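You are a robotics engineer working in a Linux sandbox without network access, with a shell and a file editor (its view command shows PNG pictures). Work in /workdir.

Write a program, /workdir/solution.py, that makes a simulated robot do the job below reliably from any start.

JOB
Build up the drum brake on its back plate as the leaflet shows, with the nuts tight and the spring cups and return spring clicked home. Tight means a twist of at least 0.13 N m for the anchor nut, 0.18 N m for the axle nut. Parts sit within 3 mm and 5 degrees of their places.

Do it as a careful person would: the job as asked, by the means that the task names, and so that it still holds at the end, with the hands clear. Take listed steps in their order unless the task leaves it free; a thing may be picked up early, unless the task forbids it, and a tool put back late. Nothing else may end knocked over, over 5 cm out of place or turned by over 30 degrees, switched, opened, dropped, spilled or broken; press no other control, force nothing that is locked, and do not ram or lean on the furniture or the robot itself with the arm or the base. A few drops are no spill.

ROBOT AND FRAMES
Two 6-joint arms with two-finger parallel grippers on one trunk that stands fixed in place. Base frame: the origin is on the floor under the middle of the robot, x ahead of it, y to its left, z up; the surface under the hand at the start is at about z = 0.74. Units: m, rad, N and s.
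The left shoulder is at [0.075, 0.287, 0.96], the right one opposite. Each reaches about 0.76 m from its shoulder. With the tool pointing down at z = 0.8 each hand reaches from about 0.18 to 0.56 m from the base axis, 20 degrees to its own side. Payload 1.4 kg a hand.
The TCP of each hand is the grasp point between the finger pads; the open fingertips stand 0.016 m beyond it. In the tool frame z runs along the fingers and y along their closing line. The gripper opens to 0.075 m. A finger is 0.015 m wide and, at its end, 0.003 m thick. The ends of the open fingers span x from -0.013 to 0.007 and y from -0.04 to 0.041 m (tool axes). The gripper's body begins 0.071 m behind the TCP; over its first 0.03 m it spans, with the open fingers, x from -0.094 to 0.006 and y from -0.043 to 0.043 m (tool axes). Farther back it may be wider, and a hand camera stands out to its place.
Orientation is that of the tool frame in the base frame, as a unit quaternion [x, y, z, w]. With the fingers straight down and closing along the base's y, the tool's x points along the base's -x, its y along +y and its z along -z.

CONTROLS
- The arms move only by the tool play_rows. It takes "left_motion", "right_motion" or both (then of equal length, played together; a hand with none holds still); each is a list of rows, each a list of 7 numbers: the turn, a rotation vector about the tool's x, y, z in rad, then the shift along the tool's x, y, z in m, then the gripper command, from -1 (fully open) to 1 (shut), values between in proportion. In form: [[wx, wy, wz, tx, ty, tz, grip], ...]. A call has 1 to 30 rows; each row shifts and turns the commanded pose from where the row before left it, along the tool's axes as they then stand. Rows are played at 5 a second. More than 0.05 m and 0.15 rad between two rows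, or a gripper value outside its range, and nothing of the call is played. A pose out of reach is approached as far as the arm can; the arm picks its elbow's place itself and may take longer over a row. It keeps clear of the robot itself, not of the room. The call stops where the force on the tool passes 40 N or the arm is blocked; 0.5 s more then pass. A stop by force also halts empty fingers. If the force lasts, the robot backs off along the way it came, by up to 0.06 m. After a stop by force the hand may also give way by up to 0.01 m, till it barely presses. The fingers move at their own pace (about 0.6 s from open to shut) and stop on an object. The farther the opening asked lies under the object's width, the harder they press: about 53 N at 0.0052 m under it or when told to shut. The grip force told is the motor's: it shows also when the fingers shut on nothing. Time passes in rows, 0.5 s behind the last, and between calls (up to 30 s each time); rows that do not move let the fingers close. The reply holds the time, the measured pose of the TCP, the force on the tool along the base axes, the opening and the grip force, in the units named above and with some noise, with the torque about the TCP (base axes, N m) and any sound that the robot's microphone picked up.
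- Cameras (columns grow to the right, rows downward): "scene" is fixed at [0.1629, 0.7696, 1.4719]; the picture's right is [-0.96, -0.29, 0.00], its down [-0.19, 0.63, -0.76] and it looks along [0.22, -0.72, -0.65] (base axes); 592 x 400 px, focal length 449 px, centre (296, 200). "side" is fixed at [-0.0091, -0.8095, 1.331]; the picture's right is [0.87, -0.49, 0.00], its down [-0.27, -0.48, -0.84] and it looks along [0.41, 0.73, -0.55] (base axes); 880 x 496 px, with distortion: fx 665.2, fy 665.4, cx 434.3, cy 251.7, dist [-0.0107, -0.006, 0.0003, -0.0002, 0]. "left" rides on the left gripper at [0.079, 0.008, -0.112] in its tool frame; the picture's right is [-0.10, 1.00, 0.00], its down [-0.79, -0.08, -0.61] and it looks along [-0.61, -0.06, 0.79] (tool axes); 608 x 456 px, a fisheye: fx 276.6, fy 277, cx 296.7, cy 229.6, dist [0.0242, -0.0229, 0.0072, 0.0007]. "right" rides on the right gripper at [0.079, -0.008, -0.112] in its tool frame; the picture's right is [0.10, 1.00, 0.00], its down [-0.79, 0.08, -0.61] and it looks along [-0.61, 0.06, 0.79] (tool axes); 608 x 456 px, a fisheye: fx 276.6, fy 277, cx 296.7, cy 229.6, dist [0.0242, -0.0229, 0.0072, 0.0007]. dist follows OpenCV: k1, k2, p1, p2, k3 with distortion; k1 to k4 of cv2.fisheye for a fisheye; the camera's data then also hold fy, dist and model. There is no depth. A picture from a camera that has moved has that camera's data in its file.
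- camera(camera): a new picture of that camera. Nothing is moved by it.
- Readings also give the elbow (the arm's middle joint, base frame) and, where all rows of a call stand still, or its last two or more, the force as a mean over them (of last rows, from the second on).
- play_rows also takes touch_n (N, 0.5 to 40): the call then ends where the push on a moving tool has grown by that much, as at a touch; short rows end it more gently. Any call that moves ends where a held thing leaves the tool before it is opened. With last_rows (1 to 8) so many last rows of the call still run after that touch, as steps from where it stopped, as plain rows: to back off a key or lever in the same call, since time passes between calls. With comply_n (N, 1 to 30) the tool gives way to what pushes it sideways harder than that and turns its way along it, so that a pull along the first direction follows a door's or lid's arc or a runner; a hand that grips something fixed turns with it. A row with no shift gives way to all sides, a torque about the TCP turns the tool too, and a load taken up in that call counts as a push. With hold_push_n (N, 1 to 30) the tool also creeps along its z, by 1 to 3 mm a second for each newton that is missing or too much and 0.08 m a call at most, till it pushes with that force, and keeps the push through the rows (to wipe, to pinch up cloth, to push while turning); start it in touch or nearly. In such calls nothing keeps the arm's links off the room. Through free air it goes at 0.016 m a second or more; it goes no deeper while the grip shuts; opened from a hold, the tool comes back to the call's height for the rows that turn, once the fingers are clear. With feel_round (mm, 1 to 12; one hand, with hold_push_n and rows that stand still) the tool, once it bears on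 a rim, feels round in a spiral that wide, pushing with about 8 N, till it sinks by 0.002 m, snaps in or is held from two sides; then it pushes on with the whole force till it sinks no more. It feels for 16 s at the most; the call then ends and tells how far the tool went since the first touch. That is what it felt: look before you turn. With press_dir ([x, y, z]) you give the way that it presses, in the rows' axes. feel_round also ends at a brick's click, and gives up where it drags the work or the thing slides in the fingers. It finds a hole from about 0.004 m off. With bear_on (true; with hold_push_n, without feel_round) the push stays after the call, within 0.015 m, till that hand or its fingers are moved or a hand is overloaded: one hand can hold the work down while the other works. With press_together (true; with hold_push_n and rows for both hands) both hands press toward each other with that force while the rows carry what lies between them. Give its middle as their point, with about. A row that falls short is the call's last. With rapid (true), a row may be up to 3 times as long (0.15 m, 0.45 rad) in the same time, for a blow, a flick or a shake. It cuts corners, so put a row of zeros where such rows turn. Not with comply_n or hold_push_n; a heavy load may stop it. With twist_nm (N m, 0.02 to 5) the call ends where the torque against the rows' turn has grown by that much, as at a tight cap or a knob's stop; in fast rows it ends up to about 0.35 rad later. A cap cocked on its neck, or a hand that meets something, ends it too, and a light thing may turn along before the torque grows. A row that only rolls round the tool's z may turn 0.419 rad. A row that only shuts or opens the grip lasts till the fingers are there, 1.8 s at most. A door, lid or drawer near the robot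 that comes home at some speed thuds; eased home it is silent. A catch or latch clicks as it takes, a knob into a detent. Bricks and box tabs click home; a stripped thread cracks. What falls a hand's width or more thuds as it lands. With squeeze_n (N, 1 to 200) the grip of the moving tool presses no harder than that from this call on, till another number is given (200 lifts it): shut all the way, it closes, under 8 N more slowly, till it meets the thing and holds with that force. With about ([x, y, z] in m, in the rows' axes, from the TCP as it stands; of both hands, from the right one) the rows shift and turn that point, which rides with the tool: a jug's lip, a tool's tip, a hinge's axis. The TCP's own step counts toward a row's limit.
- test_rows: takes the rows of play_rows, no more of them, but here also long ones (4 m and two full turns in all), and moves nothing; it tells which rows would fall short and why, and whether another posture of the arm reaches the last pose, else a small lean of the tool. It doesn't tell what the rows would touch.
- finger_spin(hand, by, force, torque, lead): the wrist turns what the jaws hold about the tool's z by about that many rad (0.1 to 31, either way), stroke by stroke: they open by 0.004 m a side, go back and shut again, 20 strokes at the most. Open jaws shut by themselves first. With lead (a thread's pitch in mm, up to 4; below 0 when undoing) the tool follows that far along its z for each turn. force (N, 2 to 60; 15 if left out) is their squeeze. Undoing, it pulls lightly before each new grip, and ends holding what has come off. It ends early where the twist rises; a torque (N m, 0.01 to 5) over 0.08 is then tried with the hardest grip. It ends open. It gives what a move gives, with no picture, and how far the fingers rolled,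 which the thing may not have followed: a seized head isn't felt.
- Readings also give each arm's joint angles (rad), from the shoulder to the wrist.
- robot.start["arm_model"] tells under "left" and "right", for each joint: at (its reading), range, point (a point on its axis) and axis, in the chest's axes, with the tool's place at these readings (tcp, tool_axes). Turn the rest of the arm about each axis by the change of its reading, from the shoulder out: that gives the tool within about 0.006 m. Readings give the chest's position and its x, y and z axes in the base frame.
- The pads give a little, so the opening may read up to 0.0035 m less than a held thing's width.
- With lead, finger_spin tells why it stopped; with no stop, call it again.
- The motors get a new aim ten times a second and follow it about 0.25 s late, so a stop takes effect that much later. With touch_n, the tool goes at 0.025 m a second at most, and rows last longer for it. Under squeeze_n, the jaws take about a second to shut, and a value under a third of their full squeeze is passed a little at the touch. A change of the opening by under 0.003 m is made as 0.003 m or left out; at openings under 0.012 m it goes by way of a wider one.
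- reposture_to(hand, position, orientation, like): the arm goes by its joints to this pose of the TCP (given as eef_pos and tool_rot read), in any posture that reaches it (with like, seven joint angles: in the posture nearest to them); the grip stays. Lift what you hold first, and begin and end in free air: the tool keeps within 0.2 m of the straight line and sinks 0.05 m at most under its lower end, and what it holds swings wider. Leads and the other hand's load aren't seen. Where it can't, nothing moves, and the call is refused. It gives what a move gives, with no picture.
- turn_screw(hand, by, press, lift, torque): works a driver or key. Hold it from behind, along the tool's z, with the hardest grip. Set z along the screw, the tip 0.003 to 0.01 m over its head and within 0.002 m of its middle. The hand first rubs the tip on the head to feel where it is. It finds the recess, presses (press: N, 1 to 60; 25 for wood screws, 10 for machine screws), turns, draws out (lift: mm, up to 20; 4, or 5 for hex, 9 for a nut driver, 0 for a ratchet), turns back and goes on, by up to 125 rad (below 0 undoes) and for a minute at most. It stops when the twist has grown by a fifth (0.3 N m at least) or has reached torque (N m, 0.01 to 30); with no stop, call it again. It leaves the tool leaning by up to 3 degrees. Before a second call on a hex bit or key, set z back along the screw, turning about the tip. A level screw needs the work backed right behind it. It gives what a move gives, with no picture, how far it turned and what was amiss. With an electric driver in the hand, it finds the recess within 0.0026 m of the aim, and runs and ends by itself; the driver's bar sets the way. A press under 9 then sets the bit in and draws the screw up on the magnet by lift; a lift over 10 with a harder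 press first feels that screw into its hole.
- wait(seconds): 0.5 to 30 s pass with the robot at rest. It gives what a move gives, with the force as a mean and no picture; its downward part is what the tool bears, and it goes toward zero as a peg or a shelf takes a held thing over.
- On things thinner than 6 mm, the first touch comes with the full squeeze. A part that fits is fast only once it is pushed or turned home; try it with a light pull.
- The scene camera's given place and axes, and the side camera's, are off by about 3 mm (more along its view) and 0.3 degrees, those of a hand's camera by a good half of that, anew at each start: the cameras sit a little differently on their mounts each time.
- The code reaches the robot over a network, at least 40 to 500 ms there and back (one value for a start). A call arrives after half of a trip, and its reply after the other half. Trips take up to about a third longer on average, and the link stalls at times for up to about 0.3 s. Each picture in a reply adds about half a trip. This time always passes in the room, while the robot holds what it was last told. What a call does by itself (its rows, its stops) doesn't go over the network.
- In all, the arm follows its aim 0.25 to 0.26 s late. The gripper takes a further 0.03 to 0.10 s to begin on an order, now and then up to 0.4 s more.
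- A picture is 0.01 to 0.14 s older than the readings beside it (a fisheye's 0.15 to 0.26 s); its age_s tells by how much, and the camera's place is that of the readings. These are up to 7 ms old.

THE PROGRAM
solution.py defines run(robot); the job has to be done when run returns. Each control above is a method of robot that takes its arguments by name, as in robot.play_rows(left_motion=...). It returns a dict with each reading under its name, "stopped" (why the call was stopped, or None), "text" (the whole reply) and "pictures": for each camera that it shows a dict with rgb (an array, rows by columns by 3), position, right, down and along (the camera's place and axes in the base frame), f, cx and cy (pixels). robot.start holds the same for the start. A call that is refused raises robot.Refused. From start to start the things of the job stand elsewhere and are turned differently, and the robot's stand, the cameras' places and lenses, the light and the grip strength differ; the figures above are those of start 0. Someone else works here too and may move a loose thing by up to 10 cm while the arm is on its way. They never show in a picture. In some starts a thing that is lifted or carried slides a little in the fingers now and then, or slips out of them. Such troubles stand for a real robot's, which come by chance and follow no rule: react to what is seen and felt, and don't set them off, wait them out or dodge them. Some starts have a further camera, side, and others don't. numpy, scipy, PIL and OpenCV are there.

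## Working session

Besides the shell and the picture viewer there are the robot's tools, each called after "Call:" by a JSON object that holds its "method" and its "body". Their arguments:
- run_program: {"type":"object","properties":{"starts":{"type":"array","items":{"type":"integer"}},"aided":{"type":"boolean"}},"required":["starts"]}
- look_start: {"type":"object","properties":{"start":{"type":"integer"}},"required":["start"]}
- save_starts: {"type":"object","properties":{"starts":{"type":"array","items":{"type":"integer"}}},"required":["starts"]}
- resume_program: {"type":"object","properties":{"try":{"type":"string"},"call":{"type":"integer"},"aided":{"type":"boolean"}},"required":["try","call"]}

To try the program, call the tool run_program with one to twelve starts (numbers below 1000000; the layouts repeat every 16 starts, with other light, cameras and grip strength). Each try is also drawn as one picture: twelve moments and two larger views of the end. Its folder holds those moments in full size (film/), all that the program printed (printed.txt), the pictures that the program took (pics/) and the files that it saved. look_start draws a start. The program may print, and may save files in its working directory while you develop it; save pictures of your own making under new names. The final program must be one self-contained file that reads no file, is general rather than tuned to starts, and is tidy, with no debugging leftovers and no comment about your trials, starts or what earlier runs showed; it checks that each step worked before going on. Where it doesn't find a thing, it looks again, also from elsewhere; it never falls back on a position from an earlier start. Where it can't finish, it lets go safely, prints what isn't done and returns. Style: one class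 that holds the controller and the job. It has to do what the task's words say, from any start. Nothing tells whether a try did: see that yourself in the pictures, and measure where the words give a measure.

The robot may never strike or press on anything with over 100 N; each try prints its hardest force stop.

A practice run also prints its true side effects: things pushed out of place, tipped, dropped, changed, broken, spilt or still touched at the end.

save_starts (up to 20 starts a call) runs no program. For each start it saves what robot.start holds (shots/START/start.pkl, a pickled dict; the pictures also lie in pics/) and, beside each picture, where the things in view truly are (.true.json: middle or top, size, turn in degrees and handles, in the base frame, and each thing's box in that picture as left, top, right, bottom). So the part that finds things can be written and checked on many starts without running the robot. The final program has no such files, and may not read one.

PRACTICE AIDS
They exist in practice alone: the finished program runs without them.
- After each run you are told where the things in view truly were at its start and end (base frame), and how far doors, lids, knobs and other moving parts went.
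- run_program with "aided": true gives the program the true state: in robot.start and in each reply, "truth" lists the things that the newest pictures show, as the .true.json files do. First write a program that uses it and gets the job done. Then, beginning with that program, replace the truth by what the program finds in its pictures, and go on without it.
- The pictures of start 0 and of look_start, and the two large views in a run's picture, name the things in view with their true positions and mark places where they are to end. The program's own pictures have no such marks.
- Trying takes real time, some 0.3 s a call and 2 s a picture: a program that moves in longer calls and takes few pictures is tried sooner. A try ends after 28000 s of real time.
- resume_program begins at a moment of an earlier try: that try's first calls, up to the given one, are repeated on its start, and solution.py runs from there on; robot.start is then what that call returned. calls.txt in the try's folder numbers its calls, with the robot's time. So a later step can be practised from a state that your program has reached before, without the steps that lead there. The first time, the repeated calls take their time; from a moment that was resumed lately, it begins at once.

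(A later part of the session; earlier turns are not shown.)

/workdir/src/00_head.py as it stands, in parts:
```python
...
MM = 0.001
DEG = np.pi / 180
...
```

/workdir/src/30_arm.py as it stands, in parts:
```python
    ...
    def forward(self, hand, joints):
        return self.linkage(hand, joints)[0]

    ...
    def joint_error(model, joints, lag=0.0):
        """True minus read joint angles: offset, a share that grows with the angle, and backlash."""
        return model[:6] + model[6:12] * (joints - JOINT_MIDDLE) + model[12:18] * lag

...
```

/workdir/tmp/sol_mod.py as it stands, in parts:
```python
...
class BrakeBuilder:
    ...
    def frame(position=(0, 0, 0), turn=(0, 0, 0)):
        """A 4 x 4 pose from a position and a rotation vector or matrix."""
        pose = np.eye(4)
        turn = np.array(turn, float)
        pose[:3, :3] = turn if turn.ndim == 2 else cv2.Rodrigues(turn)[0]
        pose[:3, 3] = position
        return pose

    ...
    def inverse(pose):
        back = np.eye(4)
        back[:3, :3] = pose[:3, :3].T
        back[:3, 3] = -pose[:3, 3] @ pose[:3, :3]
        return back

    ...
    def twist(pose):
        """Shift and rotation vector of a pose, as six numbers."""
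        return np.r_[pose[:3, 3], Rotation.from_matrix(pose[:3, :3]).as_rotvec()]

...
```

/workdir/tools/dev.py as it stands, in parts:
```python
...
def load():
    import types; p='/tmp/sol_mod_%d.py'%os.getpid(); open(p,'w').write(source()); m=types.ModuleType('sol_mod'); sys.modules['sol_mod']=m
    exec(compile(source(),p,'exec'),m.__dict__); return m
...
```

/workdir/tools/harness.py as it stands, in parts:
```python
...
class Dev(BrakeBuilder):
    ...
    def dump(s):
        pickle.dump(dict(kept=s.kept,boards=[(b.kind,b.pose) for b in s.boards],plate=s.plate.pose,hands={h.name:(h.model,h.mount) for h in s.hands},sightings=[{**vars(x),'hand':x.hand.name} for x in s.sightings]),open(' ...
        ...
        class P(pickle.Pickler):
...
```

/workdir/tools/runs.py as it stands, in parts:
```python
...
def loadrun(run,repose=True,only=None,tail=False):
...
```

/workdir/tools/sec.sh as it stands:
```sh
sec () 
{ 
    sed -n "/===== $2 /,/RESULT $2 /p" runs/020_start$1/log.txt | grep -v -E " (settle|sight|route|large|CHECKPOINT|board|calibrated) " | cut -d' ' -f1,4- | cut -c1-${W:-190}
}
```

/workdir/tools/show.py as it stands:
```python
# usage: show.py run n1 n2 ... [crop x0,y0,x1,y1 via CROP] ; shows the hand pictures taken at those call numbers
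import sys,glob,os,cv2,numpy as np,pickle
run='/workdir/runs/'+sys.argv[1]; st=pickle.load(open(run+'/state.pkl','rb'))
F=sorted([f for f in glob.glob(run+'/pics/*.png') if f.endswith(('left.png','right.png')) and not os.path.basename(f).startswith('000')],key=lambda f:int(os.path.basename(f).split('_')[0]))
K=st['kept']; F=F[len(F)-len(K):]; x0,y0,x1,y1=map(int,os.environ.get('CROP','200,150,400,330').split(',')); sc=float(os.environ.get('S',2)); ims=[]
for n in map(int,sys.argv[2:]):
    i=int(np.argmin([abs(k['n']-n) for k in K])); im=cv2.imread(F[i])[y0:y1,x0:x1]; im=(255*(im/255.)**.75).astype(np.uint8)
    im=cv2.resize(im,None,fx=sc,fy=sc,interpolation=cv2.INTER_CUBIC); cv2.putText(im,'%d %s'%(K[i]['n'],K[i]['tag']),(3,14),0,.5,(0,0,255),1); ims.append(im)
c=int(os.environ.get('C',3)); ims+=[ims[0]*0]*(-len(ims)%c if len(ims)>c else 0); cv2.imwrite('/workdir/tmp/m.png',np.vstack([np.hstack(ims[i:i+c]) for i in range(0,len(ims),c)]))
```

```bash
cd /workdir && . tools/sec.sh; echo "#### 73"; W=150 sec 73 0 | grep -v -E " stock [^a]| stock a[xn][lc][eh] ?.?.? ?nut| located| held" | head -24; W=150 sec 73 1 | grep -v -E " stock [^a]|stock a.* nut \[| located| held" | head -14; echo "#### 78";  W=150 sec 78 1 | grep -v -E " stock | located| held" | head -30;  W=150 sec 78 3 | grep -v -E " stock | located| held" | head -50
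```

```text
#### 73
60 ===== 0 anchor bush
64 inspected axle nut [0.6323 -0.2118 0.7583] 2.09e-06 0.74 axle nut/0:0.74 anchor bush/0:0.23 cam bush/86:0.11
118 inspected axle nut [0.6318 -0.21 0.7581] 0 0.744 axle nut/0:0.74 anchor bush/0:0.18 cam bush/74:0.16
123 inspected cam bush [0.3469 0.1661 0.7499] 0 0.543 cam bush/0:0.54 axle nut/0:0.35 axle nut/0:0.34
178 inspected axle nut [0.6317 -0.2094 0.7583] 0 0.743 axle nut/0:0.71 anchor bush/0:0.24 anchor bush/0:0.18
183 inspected cam bush [0.3473 0.1664 0.7497] 0 0.551 cam bush/0:0.55 cam bush/180:0.34 axle nut/0:0.34
188 inspected anchor bush [0.5142 -0.1099 0.7491] 90 0.253 axle nut/61:0.21 cam bush/86:0.19 anchor bush/61:0.19
188 plan anchor bush ('right', 0.8, -25) False
193 resight anchor bush 0.39 [-7.41 -0.60 0.10]
197 shut right 17 16.2 54.7
203 offset [0.27 -1.18 6.61]
205 offset [-0.70 0.45 6.97]
207 touched [0.02 1.54 -4.45] [-0.7084 -0.7058 0]
208 swept [-0.66 0.52 -7.09]
209 lowered [0.44 0.43 28.15] 24
214 wiggled [0.16 0.32 28.37] 1.84 [0.3996 0.1063 0.0222] [-0.3312 -0.5417 -0.4404] [-0.5427 0.9859 0.213] [0.4743 -0.5504 0.2051]
215 lowered [-0.20 0.55 26.67] 10
215 PUT True
219 check anchor bush [0.2046 -0.0228 -0.0901 -0.1046 -0.0114 -0.0054 -0.0038 -0.0021 -0.0119 0.0002] [-0.1489 -0.1317 0.3692] [-0.0221 0.0133 -0]
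219   TRUE anchor bush [-0.2701 -0.3521 -0.0283] 180 None
219 RESULT 0 anchor bush True 502
219 ===== 1 anchor bush
270 inspected cam bush [0.3472 0.1657 0.7492] 2.41e-06 0.577 cam bush/0:0.57 axle nut/0:0.33 axle nut/0:0.33
275 inspected axle nut [0.6327 -0.2115 0.758] 1.21e-06 0.773 axle nut/0:0.77 anchor bush/0:0.20 anchor bush/90:0.13
325 inspected axle nut [0.632 -0.2105 0.7579] 0 0.779 axle nut/0:0.78 anchor bush/0:0.23 cam bush/74:0.14
330 inspected cam bush [0.3467 0.166 0.7494] 0 0.551 cam bush/0:0.55 axle nut/0:0.38 axle nut/0:0.37
330 RESULT 1 anchor bush False 315
#### 78
96 ===== 1 anchor bush
101 inspected anchor bush [0.4915 0.3449 0.751] 90 0.318 anchor bush/63:0.22 anchor bush/66:0.19 cam bush/74:0.19
101 plan anchor bush ('left', 0.74, 40) False
106 resight anchor bush 0.175 [2.64 -2.85 -1.29]
109 shut left 17 16 53.9
117 PLATE MOVED
117 offset [-2.92 4.06 22.45]
119 offset [-0.60 0.86 6.72]
121 touched [5.89 5.99 -11.82] [-0.9654 -0.2609 0]
122 swept [7.80 2.96 -19.61]
123 lowered [8.49 3.51 15.09] 24
128 wiggled [9.52 3.43 12.34] 2.87 [-0.779 -0.2619 -0.2334] [0.43 1.15 -0.65] [0.70 -1.78 1.87] [-0.3508 0.8929 -0.9787]
133 touched [-1.29 3.92 3.77] [0.2609 -0.9654 0]
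134 swept [2.12 -11.92 1.83]
135 lowered [3.29 -16.25 25.51] 24
142 pecked [1.73 -0.78 3.58]
143 lowered [3.94 -3.44 39.36] 24
148 touched [-1.27 2.36 1.79] [0.2609 -0.9654 0]
149 swept [-2.69 -2.86 -6.26]
150 lowered [-5.78 -3.34 30.01] 24
157 touched [-6.77 1.39 -9.85] [-0.9654 -0.2609 0]
158 swept [-4.28 -0.45 -13.04]
159 lowered [0.57 1.49 22.90] 24
164 wiggled [0.80 1.20 22.82] 2.66 [1.01 0.68 0.20] [-0.8673 -0.4322 0.145] [1.12 0.46 0.14] [-1.26 -0.71 -0.48]
165 lowered [0.53 -0.58 21.85] 10
165 PUT True
169 check anchor bush [0 -0.06 -0.06 -0.06 -0.06 -0.06 -0.06 -0.06 -0.06 -0.06] [0 0 0] [0 0 0]
174 PLATE MOVED
174 check anchor bush [0.1712 0.0781 -0.04 -0.0557 -0.0605 -0.045 -0.0317 -0.0787 -0.1069 -0.0943] [-0.3301 0.4118 -0.0339] [-0.0424 0.0012 -0]
174   TRUE anchor bush [-3.33 0.40 -1.99] 180 None
261 ===== 3 left shoe
266 inspected left shoe [0.614 0.2627 0.7705] 0 0.488 left shoe/1:0.45 right shoe/0:0.37 right shoe/1:0.33
266 plan left shoe ('left', 0.02, 20) False
270 resight left shoe 0.489 [2.11 -0.63 -0.39]
274 shut left 7.5 8.5 54
282 offset [-5.08 4.58 1.95]
283 stopped stopped in row 18 (left hand): the arm was blocked; the commanded pose is now the measured one
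284 offset [-10.22 7.56 0.44]
289 touched [0.40 3.10 9.51] [-0.00 -1.00 -0.00]
290 stopped stopped in row 27 (left hand): the arm was blocked; the commanded pose is now the measured one
290 swept [10.18 -1.70 12.30]
291 lowered [2.67 1.32 29.69] 13
296 touched [0.21 4.39 5.40] [-0.00 -1.00 -0.00]
297 swept [13.47 -10.72 15.57]
298 lowered [9.65 -7.84 34.51] 13
305 stopped stopped in row 16 (left hand): the arm was blocked; the commanded pose is now the measured one
305 pecked [-14.37 6.74 -12.17]
306 lowered [-14.22 5.99 5.69] 13
312 touched [-0.82 4.18 0.04] [-0.00 -1.00 -0.00]
313 swept [7.45 -10.21 9.17]
314 lowered [5.83 -7.22 26.62] 13
317 stopped stopped in row 16 (left hand): the force on the tool passed its limit at 40 N (the readings are from after the stop); the commanded pose i
318 touched [0.03 3.44 -20.16] [-0.00 -1.00 -0.00]
319 swept [11.98 -5.37 -21.69]
320 stopped stopped in row 6 (left hand): the arm was blocked; the commanded pose is now the measured one
320 lowered [-0.38 -1.76 -11.07] 13
322 stopped stopped in row 4 (left hand): the arm was blocked; the commanded pose is now the measured one
323 stopped stopped in row 7 (left hand): the arm was blocked; the commanded pose is now the measured one
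324 stopped stopped in row 6 (left hand): the arm was blocked; the commanded pose is now the measured one
325 wiggled [1.24 -1.50 -7.20] 10.8 [6.45 -3.95 12.16] [-2.96 1.38 -4.60] [-3.27 3.06 -5.97] [-0.22 -0.49 -1.59]
331 touched [0.08 4.90 -3.43] [-0.00 -1.00 -0.00]
332 swept [9.06 -11.26 11.70]
333 stopped stopped in row 5 (left hand): the arm was blocked; the commanded pose is now the measured one
333 lowered [-6.27 -1.42 11.88] 13
338 wiggled [-2.70 -5.64 21.93] 8.23 [4.20 0.17 -0.10] [-4.02 0.09 0.06] [-1.13 1.23 0.83] [0.95 -1.48 -0.79]
339 lowered [-3.87 -5.92 21.34] 0
339 PUT True
341 stirred [0.69 -10.72 20.14]
343 stopped stopped in row 3 (left hand): the force on the tool passed its limit at 40 N (the readings are from after the stop); the commanded pose is
343 stirred [-0.81 -6.46 9.86]
344 stopped stopped in row 12 (left hand): the force on the tool passed its limit at 40 N (the readings are from after the stop); the commanded pose i
344 stirred [-2.36 -9.17 8.66]
348 check left shoe [0.0948 0.0298 0.0483 -0.0096 -0.024 -0.0161 -0.0065] [0.74 -0.52 -2.77] [1.82 -1.64 -0.34]
352 check left shoe [0.0566 0.0154 0.0152 0.0075 -0.0249 -0.0111 -0.0112] [-1.36 1.02 -1.48] [1.49 1.13 -1.10]
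352   TRUE left trailer brakeshoe [0.00 -9.15 14.51] 16 None
352 NOT SEATED
449 RESULT 3 left shoe False 547
```

```bash
cd /workdir && cat > tmp/n1.py <<'EOF'
import pickle,numpy as np,re
for s in (64,65,66,67,68,69,70,71,72,77):
    S=pickle.load(open('/workdir/runs/020_start%d/state.pkl'%s,'rb')); L=open('/workdir/runs/020_start%d/log.txt'%s).read().split('\n')
    for i in (9,10):
        a=[int(l.split()[0]) for l in L if re.search('===== %d |RESULT %d '%(i,i),l)]
        seq=[]
        for k in S['kept']:
            if a[0]<k['n']<=a[1]+30:
                T=k['truth']; T=T['things'] if isinstance(T,dict) else T
                for t in T or []:
                    if t['name']=='anchor nut' and .81<t['centre'][2]<.835 and (t['centre'][1]>S['plate'][1,3])==(i==9): seq.append('%d:%.0f/%.0f/t%d'%(k['n'],t['centre'][2]*1000-819,t['yaw'],t['tilt']))
        st=[(float(l.split()[5])-float(l.split()[6])) for l in L if ' stroke ' in l and a[0]<int(l.split()[0])<=a[1]]
        print(s,i,'turned %.1f'%(sum(st)/360),' '.join(seq[:18]))
EOF
python tmp/n1.py | cut -c1-330; . tools/sec.sh; sec 78 1 | grep -E "located|PLATE" | head -12; grep -E "sight|calib" runs/020_start78/log.txt | sed -n '1,200p' | awk '$1>100 && $1<125' | cut -c1-200 | head
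```

```text
64 9 turned 6.0 576:9/-135/t0 578:9/-135/t0 584:9/72/t0 591:8/-110/t0 598:7/71/t0 605:6/-110/t0 612:6/68/t0 619:5/-109/t0 626:4/71/t0 633:3/-109/t0 640:3/71/t0 647:2/-110/t0 654:1/68/t0 661:0/-109/t0 669:0/-146/t0 674:0/-146/t0 680:0/-146/t0 684:0/-146/t0
64 10 turned 5.8 
65 9 turned 6.0 
65 10 turned 6.0 548:9/14/t0 550:9/14/t0 556:9/-141/t0 563:8/40/t0 570:7/-141/t0 577:6/39/t0 584:6/-141/t0 591:5/39/t0 598:4/-141/t0 605:3/39/t0 612:3/-141/t0 619:2/39/t0 627:1/-95/t0 628:1/-95/t0 635:1/101/t0 644:0/14/t0 648:0/14/t0 650:0/14/t0
66 9 turned 6.0 
66 10 turned 5.9 576:9/13/t0 581:9/13/t0 587:9/-142/t0 594:8/39/t0 601:7/-142/t0 608:6/39/t0 615:6/-142/t0 622:5/38/t0 629:4/-141/t0 636:3/38/t0 643:3/-142/t0 650:2/38/t0 657:1/-142/t0 665:1/85/t0 666:1/85/t0 675:1/55/t0 679:1/55/t0 681:1/55/t0
67 9 turned 5.4 563:9/168/t180 567:9/168/t180 573:9/-21/t180 580:8/159/t180 587:7/-22/t180 594:6/158/t180 601:6/-22/t180 608:5/158/t180 615:4/-22/t180 622:3/158/t180 629:3/-22/t180 636:2/158/t180 644:1/30/t180 647:1/30/t180 649:1/30/t180 651:1/30/t180 656:1/30/t180 659:1/30/t180
67 10 turned 5.3 
68 9 turned 5.5 797:9/-134/t0 803:9/-134/t0 815:8/-3/t0 829:7/118/t0 843:6/-122/t0 856:5/-2/t0 870:4/118/t0 883:3/-122/t0 897:2/-2/t0 910:1/118/t0 918:1/118/t0 925:1/118/t0 931:1/118/t0 933:1/118/t0 935:1/118/t0 946:1/118/t0
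68 10 turned 6.0 
69 9 turned 6.0 451:9/0/t0 455:9/0/t0 461:9/-144/t0 468:8/36/t0 475:7/-144/t0 482:6/36/t0 489:6/-143/t0 496:5/37/t0 503:4/-144/t0 510:3/37/t0 517:3/-146/t0 525:2/36/t0 532:1/-145/t0 539:0/35/t0 547:0/-13/t0 550:0/-13/t0 552:0/-13/t0 556:0/-13/t0
69 10 turned 6.0 
70 9 turned 6.1 
70 10 turned 5.2 518:15/61/t0 531:9/62/t0 535:9/62/t0 541:9/-87/t0 548:8/93/t0 555:7/-87/t0 562:6/93/t0 569:6/-87/t0 576:5/93/t0 583:4/-87/t0 590:3/93/t0 597:3/-87/t0 604:2/93/t0 612:2/8/t0 615:2/8/t0 617:2/8/t0 621:2/8/t0 626:2/8/t0
71 9 turned 5.2 543:9/105/t0 547:9/105/t0 553:9/-25/t0 560:8/155/t0 568:7/-27/t0 575:7/155/t0 582:6/-26/t0 589:5/155/t0 596:4/-26/t0 603:4/155/t0 610:3/-26/t0 617:2/154/t0 625:2/34/t0 628:2/34/t0 630:2/34/t0 633:2/34/t0 639:2/34/t0 642:2/34/t0
71 10 turned 5.0 
72 9 turned 5.8 590:9/165/t0 596:9/165/t0 602:9/-21/t0 609:8/160/t0 616:7/-20/t0 623:6/160/t0 630:6/-20/t0 639:5/159/t0 646:4/-20/t0 653:3/160/t0 660:3/-20/t0 667:2/160/t0 676:1/-20/t0 687:1/-140/t0 690:1/-140/t0 692:1/-140/t0 694:1/-140/t0 696:1/-140/t0
72 10 turned 0.0 
77 9 turned 6.0 
77 10 turned 6.1 1175:15/165/t0 1188:9/165/t0 1194:9/165/t0 1202:9/32/t0 1212:8/-148/t0 1220:7/31/t0 1227:7/-151/t0 1234:6/31/t0 1243:5/-149/t0 1250:4/31/t0 1257:4/-149/t0 1265:3/32/t0 1272:2/-149/t0 1279:1/31/t0 1286:1/-149/t0 1294:0/155/t0 1297:0/155/t0 1299:0/155/t0
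117 located 0.381 [2.95 -6.23 -0.11]
117 PLATE MOVED
119 located 0.406 [0.5211 0.1203 -0.036]
130 located 0.396 [-0.30 -1.10 -0.18]
137 located 0.449 [0.32 1.49 0.08]
145 located 0.4 [1.13 0.73 -0.01]
152 located 0.444 [0.248 -0.3307 -0.138]
169 located 0.378 [1.32 -0.96 0.11]
172 located 0.41 [-1.77 5.20 -0.23]
174 located 0.412 [-0.87 6.41 0.48]
174 PLATE MOVED
106 343 945 resight anchor bush 0.175 [2.64 -2.85 -1.29]
117 381 998 sight left 0.381 594 [4.70 -0.20 4.38] [-0.2187 0.6246 -0.1851]
119 386 1005 sight left 0.406 684 [0.3638 -0.6426 0.1662] [-0.0468 -0.0628 0.0851]
```

```bash
cd /workdir && cat src/40_calib.py; CROP=0,0,608,456 S=0.66 C=3 python tools/show.py 020_start78 113 117 119 169 282 348
```

```text
    # ------------------------------------------------------------------ calibration

    def calibrate_mount(self, hand, views):
        """Finds where the camera sits from the outlines of the open fingers."""
        lines = [(np.array(line) + [0, FULL_OPENING / 2 / MM, 0]) * [1, side, 1] for line in FINGER_LINES for side in (1, -1)]
        fingers = Record(shape=self.rods(*[(0, line) for line in lines]), pose=np.eye(4))
        bare = [Record(rgb=view.rgb, lens=view.lens, pose=hand.given_mount, free=view.lit, fields=None) for view in views]
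        found = self.fit([fingers], bare, np.eye(4), np.r_[np.full(3, 2 * MM), np.zeros(3)], (5, 3, 2, 1.2, 1))
        self.note("mount", hand.name, found.state[:3] / MM, found.score)  #dev
        if found.score > 0.2:
            hand.mount = self.inverse(found.move) @ hand.given_mount

    def search_plane(self, view, shape, pose, offsets, span):
        """Moves a shape over a level plane, by each offset and then a span of pixels; gives the best fit."""
        trials = []
        for offset in offsets:
            body = Record(shape=shape, pose=self.frame((*offset[:2], 0)) @ pose @ self.frame(turn=(0, 0, offset[2])))
            edges = self.visible_edges(view, [body])
            if len(edges.points) > 20:
                score, shift = self.best_shifts(view, edges, span)[0]
                axes = self.frame(body.pose[:3, 3])
                body.pose[:2, 3] += np.linalg.lstsq(self.edge_slopes(view, edges, axes)[:, :2], edges.normals @ shift)[0]
                trials.append((score, body))
        fits = []
        for _, body in sorted(trials, key=lambda trial: -trial[0])[:4]:
            found = self.fit([body], [view], self.frame(body.pose[:3, 3]), np.array([0.01, 0.01, 0.001, 0, 0, 0.02]), (4, 3, 2, 1.2))
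            fits.append((found.score * found.amount, found.move @ body.pose))
        return max(fits, key=lambda entry: entry[0], default=(0, pose))

    def find_plate(self):
        """Places the back plate roughly from the fixed camera."""
        view = self.make_view(self.robot.camera(camera="scene")["pictures"]["scene"])
        offsets = [(x, y, 0) for x in np.arange(0.3, 0.76, 0.05) for y in np.arange(-0.25, 0.26, 0.05)]
        score, self.plate.pose = self.search_plane(view, self.plate.shape, self.frame((0, 0, TABLE_GUESS + PLATE_HEIGHT)), offsets, 16)
        self.plate.pose[:3, :3] = np.eye(3)
        self.plate_guess, self.surroundings.pose = self.plate.pose[:3, 3].copy(), self.plate.pose.copy()
        self.note("plate", score, self.plate_guess)  #dev

    def sight_plate(self, view, span=0, others=(), boards=(), least=0.18):
        """Fits a view's pose to the plate and what is mounted on it; a good fit is kept for the arm's model."""
        bodies = [self.plate, *self.mounted, *boards]
        edges = self.visible_edges(view, bodies, others)
        if edges.weights.sum() < 120:
            return None
        pose, starts = view.pose, [np.zeros(6)]
        if span:
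            peaks = []
            for roll in np.arange(-(span // 15), span // 15 + 1) * 2.5 * DEG:
                view.pose = pose @ self.frame(turn=(0, 0, -roll))
                for score, shift in self.best_shifts(view, self.visible_edges(view, bodies, others), span, 3):
                    peaks.append((score, np.r_[0, 0, 0, -shift[1] / view.lens.fy, shift[0] / view.lens.fx, roll]))
            view.pose, starts = pose, [start for _, start in sorted(peaks, key=lambda peak: -peak[0])[:1 + span // 8]]
        spread = np.repeat([2 * MM + span * 0.15 * MM, (0.4 + span * 0.08) * DEG], 3)
        reaches = (6, 4, 3, 2, 1.2, 0.8) if span else (2.5, 1.5, 1, 0.8)
        found = max((self.fit(bodies, [view], pose, spread, reaches, others, start) for start in starts), key=lambda fit: fit.score)
        self.note("sight", view.hand.name, found.score, found.amount, found.state[:3] / MM, found.state[3:] / DEG)  #dev
        if found.score < least:
            return None
        scatter = np.linalg.inv(found.information + np.eye(6)) + np.diag(np.repeat([0.4 * MM, 0.08 * DEG], 3) ** 2)
        return Record(hand=view.hand, joints=view.joints, lag=view.lag, information=found.information, score=found.score,
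                      camera=self.inverse(self.plate.pose) @ self.inverse(found.move) @ pose,
                      whiten=np.linalg.cholesky(np.linalg.inv(scatter)).T)

    def calibrate_arms(self, sightings, free_plate):
        """Fits both arms' joint errors, and if asked the plate's place, to sightings of the plate."""
        now = np.r_[self.plate.pose[:3, 3], self.twist(self.plate.pose)[5]]
        mean = np.r_[ARM_MEAN, ARM_MEAN, np.r_[self.plate_guess, 0] if free_plate else now]
        spread = np.r_[ARM_SPREAD, ARM_SPREAD, np.array([0.008, 0.008, 0.003, 0.05]) * (1 if free_plate else 1e-4)]

        def misfits(scaled):
            values, rows = mean + scaled * spread, []
            self.plate.pose = self.frame(values[-4:-1], (0, 0, values[-1]))
            for hand, model in zip(self.hands, values[:-4].reshape(2, -1)):
                self.set_model(hand, model)
                own = [sighting for sighting in sightings if sighting.hand is hand]
                if own:
                    joints, lag = np.array([s.joints for s in own]), np.array([s.lag for s in own])
                    cameras = self.forward(hand, joints + self.joint_error(model, joints, lag)) @ hand.mount
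                    gaps = np.linalg.inv(self.plate.pose @ np.array([s.camera for s in own])) @ cameras
                    gaps = np.c_[gaps[:, :3, 3], Rotation.from_matrix(gaps[:, :3, :3]).as_rotvec()]
                    rows.append(np.einsum("nij,nj->ni", np.array([s.whiten for s in own]), gaps))
            return np.vstack(rows).ravel()

        scaled = (np.r_[self.hands[0].model, self.hands[1].model, now] - mean) / spread
        misfit = misfits(scaled)
        for _ in range(3):
            slopes = np.array([misfits(scaled + step) - misfit for step in np.eye(len(scaled)) * 1e-4]).T / 1e-4
            weights = np.ones(len(misfit))
            for _ in range(6):
                step = -np.linalg.solve(slopes.T @ (slopes * weights[:, None]) + np.eye(len(scaled)),
                                        slopes.T @ (weights * misfit) + scaled)
                weights = np.repeat(1 / (1 + ((misfit + slopes @ step).reshape(-1, 6) ** 2).sum(1) / 20), 6)
            scaled = scaled + step
            misfit = misfits(scaled)
        self.chi = np.median(20 / weights - 20)  #dev
        self.note("calibrated", len(sightings), self.chi, self.twist(self.plate.pose)[[0, 1, 2, 5]], *[hand.model[:6] / DEG for hand in self.hands])  #dev

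    def repose(self, view):
        """Gives an earlier view the pose that the arm's present model gives it."""
        hand = view.hand
        view.pose = self.forward(hand, view.joints + self.joint_error(hand.model, view.joints, view.lag)) @ hand.mount

    def calibrate(self, views):
        """Calibrates both arms from views, the one with most of the plate in it first."""
        for view in views:
            self.repose(view)
        views = sorted(views, key=lambda view: -self.visible_edges(view, [self.plate]).weights.sum())
        for spans in ((60, 30, 20, 12), (8,)):
            sightings = []
            for view in views:
                self.repose(view)
                known = sum(sighting.hand is view.hand for sighting in sightings)
                sighting = self.sight_plate(view, spans[min(known, len(spans) - 1)])
                view.fields = None
                if sighting:
                    sightings.append(sighting)
                    if len(spans) > 1:
                        self.calibrate_arms(sightings, True)
            if sightings:
                self.calibrate_arms(sightings, True)
        self.sightings = sightings
        for view in views:
            self.repose(view)
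```

View /workdir/tmp/m.png

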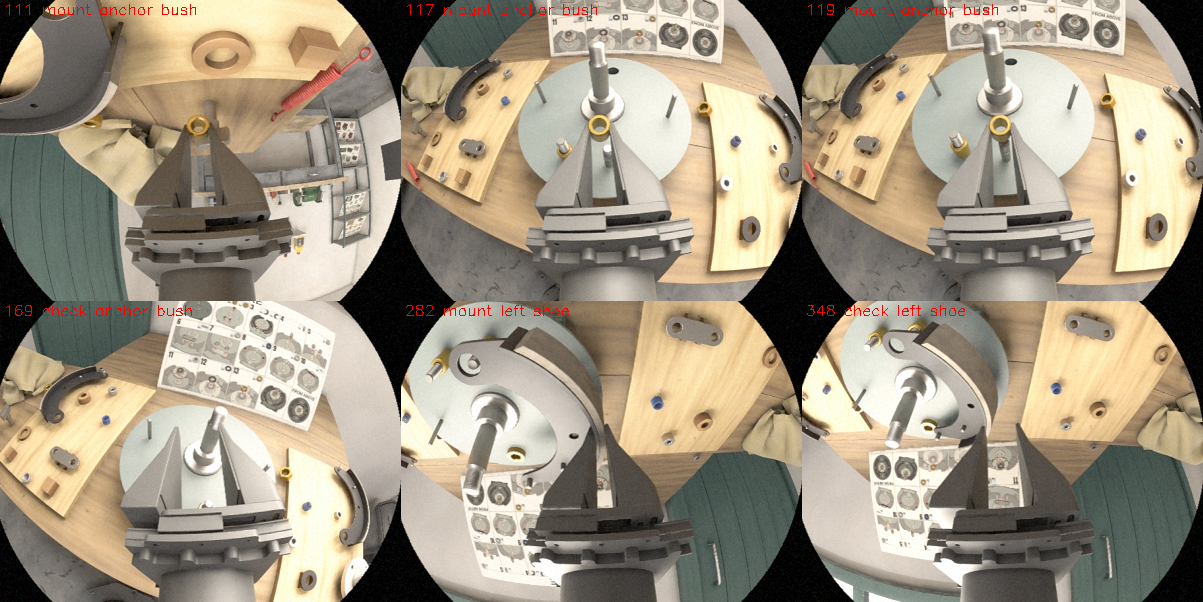

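```bash
cd /workdir && cat > tmp/n2.py <<'EOF'
import pickle,numpy as np,re
num=lambda t:[float(x) for x in re.findall(r'-?\d+\.?\d*(?:e-?\d+)?',t)]
for s in (64,65,66,67,68,69,70,71,72,77):
    L=open('/workdir/runs/020_start%d/log.txt'%s).read().split('\n')
    for i in (9,10,18):
        a=[int(l.split()[0]) for l in L if re.search('===== %d |RESULT %d '%(i,i),l)]
        if len(a)<2: continue
        S=[l for l in L if l[:1].isdigit() and a[0]<int(l.split()[0])<=a[1]]
        sw=[l for l in S if ' swing ' in l]
        if not sw: continue
        h=0; out=[]; tot=0
        for l in S:
            if ' nut [' in l and l.split()[3]=='nut': h=num(l.split('] [')[1])[2]
            if ' stroke ' in l: v=num(l.split('stroke')[1]); tot+=v[1]-v[2]; out.append('%.2f:z%.1f%s'%(tot/360,v[6]+h,'' if v[2]<3 else ' STOP(p%.0f tq%.2f,%.2f,%.2f)'%(v[0],*v[7:10])))
            if ' proof ' in l: v=num(l.split('proof')[1]); out.append('P%.1f/%.2f'%(v[0],v[4]))
        print(s,i,sw[0].split()[4][0],'t'+sw[0].split()[5],' '.join(out[-5:]))
EOF
python tmp/n2.py | cut -c1-200; for s in 64 65 66 67 68 69 70 71 72 73 77 78; do echo -n "$s "; grep calibrated runs/020_start$s/log.txt | tail -1 | cut -d' ' -f5-6 | tr '\n' ' '; grep " located" runs/020_start$s/log.txt | tr -d '[]' | awk '{d=sqrt($6*$6+$7*$7); n++; if(d>3)a++; if(d>6)b++; if(d>m)m=d} END{print n,a,b,m}'; done
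```

```text
64 9 l t5 4.93:z12.9 5.42:z11.2 5.92:z11.1 6.03:z12.0 STOP(p7 tq-0.09,-0.02,-0.18) P-0.4/-0.05
64 10 r t5 4.46:z11.1 4.97:z12.2 5.48:z9.4 5.76:z9.7 STOP(p7 tq-0.13,-0.03,-0.03) P-0.9/-0.03
64 18 r t5 4.52:z11.0 5.01:z12.7 5.51:z10.8 5.99:z13.1 STOP(p2 tq-0.04,0.02,0.05) P0.0/0.34
65 9 r t10 4.90:z10.9 5.39:z10.9 5.89:z11.3 6.00:z10.7 STOP(p7 tq-0.02,0.01,0.01) P-0.5/0.11
65 10 r t5 5.31:z7.6 STOP(p7 tq-0.11,0.01,-0.04) P-1.3/-0.06 5.79:z8.9 6.04:z4.5 STOP(p2 tq0.11,-0.33,0.13) P0.2/0.25
65 18 r t20 5.22:z9.4 5.55:z11.1 5.89:z11.8 6.00:z11.4 STOP(p2 tq-0.03,-0.07,0.04) P0.1/0.13
66 9 r t10 4.90:z9.0 5.40:z9.0 5.90:z8.5 6.03:z8.2 STOP(p2 tq0.02,0.11,0.01) P0.3/0.09
66 10 r t5 5.44:z10.6 5.82:z9.4 STOP(p7 tq-0.12,0.01,-0.06) P-1.8/0.04 5.91:z8.2 STOP(p2 tq-0.04,0.00,0.01) P0.3/0.15
66 18 r t20 5.58:z8.3 5.91:z11.2 6.02:z7.9 STOP(p2 tq0.01,0.00,-0.02) P0.5/0.05 P0.2/0.14
67 9 r t10 4.02:z11.7 4.52:z11.6 5.02:z11.7 5.39:z9.1 STOP(p7 tq-0.10,0.06,-0.11) P-0.8/0.02
67 10 r t5 4.66:z9.5 STOP(p7 tq0.38,-0.57,-0.40) P-0.5/-0.10 5.10:z8.3 5.33:z8.6 STOP(p7 tq0.61,-1.06,-0.21) P-1.0/0.07
67 18 r t15 5.59:z8.6 5.92:z8.9 6.01:z8.4 STOP(p2 tq-0.11,-0.10,-0.04) P0.4/0.06 P0.3/0.10
68 9 r t25 4.63:z12.9 4.96:z9.2 5.29:z8.3 5.45:z8.7 STOP(p7 tq0.06,-0.03,-0.08) P0.4/-0.01
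68 10 r t15 5.32:z7.6 5.65:z7.0 5.99:z7.7 6.05:z9.7 STOP(p2 tq-0.01,-0.02,0.06) P-0.0/0.14
69 9 r t5 4.88:z14.3 5.37:z11.3 5.87:z9.2 6.01:z8.3 STOP(p2 tq0.04,0.11,0.04) P0.2/0.13
69 10 r t5 4.93:z8.7 5.42:z9.0 5.92:z7.6 6.03:z7.1 STOP(p2 tq-0.01,-0.01,0.01) P0.2/0.15
69 18 r t25 5.33:z13.1 5.66:z11.4 5.99:z11.2 6.00:z12.1 STOP(p2 tq0.05,0.02,-0.11) P0.1/0.08
70 9 r t10 4.97:z8.4 5.47:z10.1 5.97:z10.7 6.06:z8.3 STOP(p2 tq0.00,0.03,0.04) P0.2/0.11
70 10 r t5 3.94:z11.2 4.44:z9.0 4.95:z9.2 5.19:z9.4 STOP(p7 tq0.37,-0.45,-0.46) P-0.4/-0.08
70 18 r t15 5.59:z11.7 5.92:z12.4 6.00:z9.8 STOP(p2 tq0.09,-0.11,0.00) P0.5/0.12 P0.4/0.06
71 9 r t5 3.86:z10.3 4.35:z10.1 4.85:z11.9 5.18:z7.4 STOP(p7 tq0.22,-1.02,-0.75) P0.2/-0.71
71 10 r t5 P-0.5/0.06 4.82:z8.8 STOP(p7 tq-0.19,0.07,-0.01) P-2.5/0.01 5.04:z8.8 STOP(p7 tq0.09,-0.50,0.04) P0.3/0.10
71 18 r t25 5.35:z12.8 5.68:z10.8 6.02:z11.7 6.03:z12.6 STOP(p2 tq0.00,-0.01,-0.21) P0.2/0.05
72 9 r t5 4.50:z10.9 5.00:z9.9 5.49:z8.3 5.82:z7.5 STOP(p2 tq-0.05,-0.17,0.01) P0.2/0.10
72 18 r t20 5.23:z10.0 5.57:z9.8 5.90:z10.0 6.00:z9.5 STOP(p2 tq-0.01,-0.02,0.00) P0.1/0.07
77 9 r t20 5.29:z10.2 5.62:z11.6 5.95:z9.9 6.01:z10.6 STOP(p7 tq0.01,0.04,0.04) P-1.3/0.08
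77 10 r t10 4.91:z11.6 5.41:z9.9 5.92:z8.8 6.08:z8.9 STOP(p2 tq0.03,0.01,0.01) P0.4/0.18
64 21 2.67 73   2.36136
65 23 3.65 114 7  5.28186
66 22 4.86 97 9  3.37615
67 24 4.27 95 10  3.53278
68 25 2.76 120 15  5.35869
69 25 5.08 111 3  3.34341
70 24 5.4 89 5 2 11.5749
71 25 3.3 94 2  3.38195
72 25 7.81 97 28 6 31.346
73 25 5.95 4   1.10923
77 25 5.27 94 4  4.85186
78 25 7 26 6 2 6.89314
```

```bash
cd /workdir && for s in 68 65; do awk '/=====/{if(t)printf "%d:%.2f ",i,($3-w)/($2-t); t=$2; w=$3; i=$5} END{print ""}' runs/020_start$s/log.txt; done; sed -n '457,472p' runs/020_start65/calls.txt | cut -c1-110; awk '$1>=457 && $1<=473' runs/020_start65/log.txt | cut -c1-100; . tools/sec.sh; sec 72 1 | grep -E "located|PLATE|offset|check|TRUE" | cut -c1-100;  sec 72 13 | grep -v -E "held| stock" | head -40 | cut -c1-140; grep calibrated runs/020_start72/log.txt | tail -2;  grep calibrated runs/020_start78/log.txt | tail -2
```

```text
0:1.24 1:1.50 2:1.28 3:1.35 4:1.47 5:1.48 6:4.08 7:1.62 8:1.44 9:1.72 10:1.67 11:1.77 12:1.51 13:1.53 14:1.67 15:1.44 16:1.38 
0:1.29 1:1.35 2:1.31 3:1.38 4:1.40 5:1.64 6:1.97 7:2.14 8:1.64 9:1.38 10:1.94 11:1.66 12:1.66 13:1.83 14:1.70 15:1.59 16:1.57 17:1.53 
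457 1333.5 s camera
458 1340.5 s play_rows
459 1343.5 s play_rows
460 1347.4 s play_rows
461 1349.3 s play_rows
462 1355.5 s play_rows
463 1356.7 s play_rows
464 1357.8 s play_rows
465 1357.9 s camera
466 1364.9 s play_rows
467 1368.0 s play_rows
468 1369.9 s play_rows
469 1375.9 s play_rows
470 1377.2 s play_rows
471 1378.5 s play_rows
472 1378.6 s camera
457 1333 2519 sight right 0.343 1168 [-0.5193 0.3033 0.6412] [-0.0131 0.1238 -0.2022]
457 1333 2519 located 0.343 [-0.08 -1.06 0.30]
457 1333 2519 nut [0.48 0.37 0.36 0.07 0.18 0.04] [0.26 0.18 7.52] 7.58 -0.00678
457 1333 2519   TRUE anchor bush [-0.16 0.29 -26.77] 0 None
457 1333 2519   TRUE anchor link [-1.16 -23.71 -14.77] 0 None
459 1344 2524 settle right [-0.03 0.20 -0.61 0.05 0.16 0.07] [2.54 1.51 1.21]
460 1347 2527 settle right [-0.13 0.19 -0.33 0.30 0.10 0.08] [1.02 -0.88 0.07]
462 1356 2544 stroke 7 180 0.644 16.7 [-1.13 0.06 6.41] [-0.06 0.03 0.05] [0.40 1.00 0.50]
465 1358 2549 sight right 0.352 1118 [0.3911 -0.4661 -0.7413] [0.003 -0.1473 0.0032]
465 1358 2549 located 0.352 [-0.8262 -0.6557 0.1832]
465 1358 2549 nut [0.41 0.37 0.30 0.03 0.17 -0.02] [0.10 -0.01 6.74] 6.77 -0.65
465 1358 2549   TRUE anchor bush [-0.16 0.29 -25.99] 0 None
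465 1358 2549   TRUE anchor link [-1.16 -23.71 -13.99] 0 None
467 1368 2556 settle right [0.01 -0.25 0.56 -0.33 -0.04 0.04] [-1.05 -0.78 -0.62]
469 1376 2574 stroke 7 180 0.864 16.5 [0.76 -1.82 6.03] [-0.01 0.11 0.02] [-0.60 -1.60 1.00]
472 1378 2580 sight right 0.345 1145 [0.1757 0.4187 0.2703] [0.0853 -0.0168 0.2258]
472 1378 2580 located 0.345 [-0.5054 -0.8257 0.023]
472 1378 2580 nut [0.40 0.33 0.29 0.05 0.23 -0.04] [0.12 0.04 6.24] 5.99 -0.534
472 1378 2580   TRUE anchor bush [-0.16 0.29 -25.50] 0 None
472 1378 2580   TRUE anchor link [-1.16 -23.71 -13.50] 0 None
117 located 0.365 [5.34 3.69 -0.16]
117 PLATE MOVED
117 offset [-5.05 -4.08 15.30]
119 located 0.369 [-0.86 1.84 0.26]
119 offset [0.22 -0.91 5.18]
125 located 0.353 [-0.634 0.8434 0.0439]
139 located 0.329 [0.2411 0.2699 -0.0482]
139 check anchor bush [0.335 0.158 -0.0904 -0.1228 -0.1013 -0.0559 -0.1211 -0.1253 -0.0336 -0.033] [
139   TRUE anchor bush [-6.11 -3.99 -0.21] 180 None
899 ===== 13 cup
899 plan cup ('right', 0.49, 15) False
903 resight cup 0.328 [1.95 0.13 -1.32]
909 shut right 18.8 17.6 51.2
914 located 0.344 [6.62 4.40 -0.12]
914 PLATE MOVED
914 offset [-6.46 -7.12 12.79]
915 stopped stopped in row 5 (right hand): the force on the tool passed its limit at 40 N (the readings are from after the stop); the comman
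916 offset [-11.88 -10.47 -2.70]
917 stopped stopped in row 6 (right hand): the arm was blocked; the commanded pose is now the measured one
918 stopped stopped in row 3 (right hand): the force on the tool passed its limit at 40 N (the readings are from after the stop); the comman
918 pecked [-11.71 -9.36 -3.08]
920 located 0.358 [0.84 1.80 0.08]
921 stopped stopped in row 6 (right hand): the force on the tool passed its limit at 40 N (the readings are from after the stop); the comman
922 stopped stopped in row 4 (right hand): the force on the tool passed its limit at 40 N (the readings are from after the stop); the comman
922 pecked [-11.85 -10.17 -10.02]
924 located 0.322 [-4.15 -1.49 -0.05]
925 stopped stopped in row 9 (right hand): the force on the tool passed its limit at 40 N (the readings are from after the stop); the comman
926 stopped stopped in row 4 (right hand): the force on the tool passed its limit at 40 N (the readings are from after the stop); the comman
926 pecked [-14.15 -8.93 1.97]
927 stopped stopped in row 4 (right hand): the force on the tool passed its limit at 40 N (the readings are from after the stop); the comman
928 located 0.252 [14.63 14.33 2.55]
928 PLATE MOVED
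933 pecked [-73.26 -57.61 -32.91]
935 located 0.378 [-25.06 -18.83 -2.18]
935 PLATE MOVED
936 stopped stopped in row 20 (right hand): the force on the tool passed its limit at 40 N (the readings are from after the stop); the comma
937 stopped stopped in row 4 (right hand): the force on the tool passed its limit at 42 N (the readings are from after the stop); the comman
937 pecked [-1.17 -0.80 8.06]
938 stopped stopped in row 3 (right hand): the force on the tool passed its limit at 40 N (the readings are from after the stop); the comman
940 stopped stopped in row 6 (right hand): the force on the tool passed its limit at 40 N (the readings are from after the stop); the comman
941 stopped stopped in row 4 (right hand): the force on the tool passed its limit at 40 N (the readings are from after the stop); the comman
941 pecked [-14.88 -9.33 -7.12]
942 stopped stopped in row 3 (right hand): the force on the tool passed its limit at 40 N (the readings are from after the stop); the comman
944 stopped stopped in row 6 (right hand): the force on the tool passed its limit at 40 N (the readings are from after the stop); the comman
945 stopped stopped in row 4 (right hand): the force on the tool passed its limit at 40 N (the readings are from after the stop); the comman
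945 pecked [-14.92 -12.67 -11.87]
946 stopped stopped in row 4 (right hand): the force on the tool passed its limit at 40 N (the readings are from after the stop); the comman
948 stopped stopped in row 5 (right hand): the force on the tool passed its limit at 40 N (the readings are from after the stop); the comman
949 stopped stopped in row 3 (right hand): the force on the tool passed its limit at 40 N (the readings are from after the stop); the comman
53 132 196 calibrated 25 7.12 [0.5058 -0.0749 0.7907 0.0003] [-0.02 0.88 0.03 1.86 0.25 -2.65] [-0.10 -0.71 -1.61 12.47 -2.36 -1.89]
53 132 207 calibrated 25 7.81 [0.5058 -0.0749 0.7907 0.0003] [-0.02 0.77 0.02 1.95 0.24 -2.65] [-0.14 -0.62 -1.67 12.46 -2.34 -1.91]
59 161 268 calibrated 25 5.88 [0.556 -0.075 0.7925 0.0013] [0.58 0.39 -2.16 6.51 1.79 -2.25] [0.22 0.70 0.15 -1.31 1.06 -0.85]
59 161 299 calibrated 25 7 [0.556 -0.075 0.7925 0.0013] [0.54 0.15 -2.11 6.67 1.78 -2.27] [0.19 0.69 0.18 -1.29 1.05 -0.87]
```

```bash
cd /workdir && export OMP_NUM_THREADS=1 OPENBLAS_NUM_THREADS=1; cat > tmp/k1.py <<'EOF'
import sys; sys.path.insert(0,'/workdir/tools')
from runs import *
import re
num=lambda t:[float(x) for x in re.findall(r'-?\d+\.?\d*(?:e-?\d+)?',t)]
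out={}
for s in (64,65,66,67,68,69,70,71,72,73,77,78):
    run='runs/020_start%d'%s; J,_,_=loadrun(run,only=lambda k:False); st=pickle.load(open(run+'/state.pkl','rb')); K={k['n']:k for k in st['kept']}
    L=open(run+'/log.txt').read().split('\n'); cal=num([l for l in L if ' calibrated ' in l][-1].split('calibrated')[1]); P=J.frame(cal[2:5],(0,0,cal[5])); P0=P.copy()
    D=[dict(hand=x['hand'],joints=x['joints'],lag=x['lag'],camera=x['camera'],whiten=x['whiten'],n=0,held=None) for x in st['sightings']]
    for i,l in enumerate(L):
        if ' located ' in l:
            n=int(l.split()[0]); v=num(L[i-1].split(' sight ')[1]); k=K[n]
            cam=k['pose']@J.inverse(J.frame(np.array(v[2:5])*MM,np.array(v[5:8])*DEG))
            D.append(dict(hand=k['hand'],joints=k['joints'],lag=k['lag'],camera=J.inverse(P)@cam,n=n,held=k['held'],score=v[0]))
            if 'PLATE MOVED' in L[i+1]: x,y,yaw=num(l.split('located')[1])[1:4]; P=P@J.frame((x*MM,y*MM,0),(0,0,yaw*DEG))
    out[s]=dict(D=D,P=P0,hands=st['hands'])
    for h in J.hands:
        E=[]
        for d in D:
            if d['hand']==h.name and d['n']:
                tool=J.forward(h,d['joints']+J.joint_error(h.model,d['joints'],d['lag'])); true=P0@d['camera']@J.inverse(h.mount)
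                E.append(np.r_[(true-tool)[:3,3]/MM,np.linalg.norm(J.twist(J.inverse(tool)@true)[3:])/DEG])
        if E: E=np.array(E); print(s,h.name,len(E),'off',(h.model[:6]/DEG).round(1),'rms',np.sqrt((E**2).mean(0)).round(1),'max',np.abs(E).max(0).round(1))
pickle.dump(out,open('tmp/k1.pkl','wb'))
EOF
python tmp/k1.py;  CROP=0,0,608,456 S=0.66 C=3 python tools/show.py 020_start72 914 916 920
```

```text
64 left 34 off [-0.5  0.6 -0.1 -2.  -1.7  4.5] rms [1.  1.4 1.1 1. ] max [1.7 2.8 1.9 1.7]
64 right 39 off [-0.   0.4  0.4  1.2 -0.1 -1.3] rms [0.9 1.6 1.1 0.9] max [2.  3.2 3.  1.7]
65 left 42 off [-1.   0.4  0.2  1.8 -3.3  1.1] rms [2.7 1.  1.  1.9] max [4.7 2.9 3.2 3.1]
65 right 72 off [-0.4  0.2  0.4  2.  -0.6 -0.3] rms [2.4 2.1 1.3 1.4] max [5.7 5.9 3.9 2.7]
66 left 22 off [ 0.3  0.2  0.4 -2.8  1.8 -4.3] rms [1.2 1.1 0.8 0.8] max [2.2 2.7 1.9 1.5]
66 right 75 off [ 0.5 -0.4  0.2  0.9  1.8  2.6] rms [1.1 1.5 0.9 0.8] max [3.4 4.1 2.5 1.6]
67 left 24 off [-0.1  0.9 -0.5  4.8 -0.7 -1. ] rms [1.3 1.1 1.  0.9] max [2.2 3.3 2.1 1.4]
67 right 71 off [-0.1  0.1 -0.2  2.1 -0.   2.6] rms [0.7 1.3 1.2 0.7] max [2.  3.1 3.2 1.5]
68 left 32 off [-0.3  0.9 -0.8  3.9 -1.1  0.4] rms [1.4 1.2 1.1 1. ] max [2.7 2.4 3.3 1.6]
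68 right 88 off [ 0.4  0.3 -0.5  2.5  1.6  1.4] rms [1.1 1.3 1.5 0.8] max [2.5 5.5 3.1 2. ]
69 left 41 off [-0.1  1.3  0.5  0.4 -0.6  6.5] rms [2.4 2.5 0.8 1.2] max [5.  5.7 1.7 2.2]
69 right 70 off [ 0.2  1.5  0.7 -2.4  1.1  3.2] rms [1.5 1.4 1.5 1.2] max [3.1 4.8 4.6 2.5]
70 left 16 off [-0.6  0.3 -0.1  3.1 -0.4  0.8] rms [2.7 2.3 1.3 0.6] max [8.9 7.  3.4 1.1]
70 right 73 off [-0.4  0.3  0.4 -0.5 -1.2 -2.4] rms [0.7 1.  0.8 0.7] max [3.4 2.2 4.5 1.2]
71 left 18 off [-0.3  0.8  0.4 -1.  -1.1  1.2] rms [0.6 1.3 0.6 0.6] max [1.2 2.4 1.2 0.9]
71 right 76 off [ 0.2  0.4  0.4  1.8  1.4 -0.9] rms [0.7 0.7 1.1 0.6] max [2.  2.3 3.4 1.2]
72 left 33 off [-0.   0.8  0.   1.9  0.2 -2.7] rms [0.7 0.9 0.6 0.4] max [1.6 2.5 1.2 0.8]
72 right 64 off [-0.1 -0.6 -1.7 12.5 -2.3 -1.9] rms [4.2 3.4 2.9 0.8] max [19.7 18.1 19.3  4.7]
73 left 1 off [-0.5  0.7  0.3  2.9 -0.7  0.4] rms [0.6 0.9 0.2 0.2] max [0.6 0.9 0.2 0.2]
73 right 3 off [-0.5  0.4  0.3  0.4 -1.2 -1.2] rms [0.5 0.3 1.3 0.3] max [0.7 0.6 1.5 0.3]
77 left 19 off [-0.3  0.6 -1.  -2.3 -1.6  2.1] rms [1.7 0.8 1.3 0.8] max [3.3 1.5 2.4 1.7]
77 right 75 off [-0.2  1.3  0.5 -2.   0.1 -4.5] rms [0.7 1.3 0.8 0.7] max [1.6 4.3 2.  1.5]
78 left 20 off [ 0.5  0.1 -2.1  6.7  1.8 -2.3] rms [2.8 3.4 4.4 1. ] max [ 4.3  6.3 11.7  3. ]
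78 right 6 off [ 0.2  0.7  0.2 -1.3  1.1 -0.9] rms [0.4 0.7 0.9 0.3] max [0.5 1.2 1.4 0.4]
```

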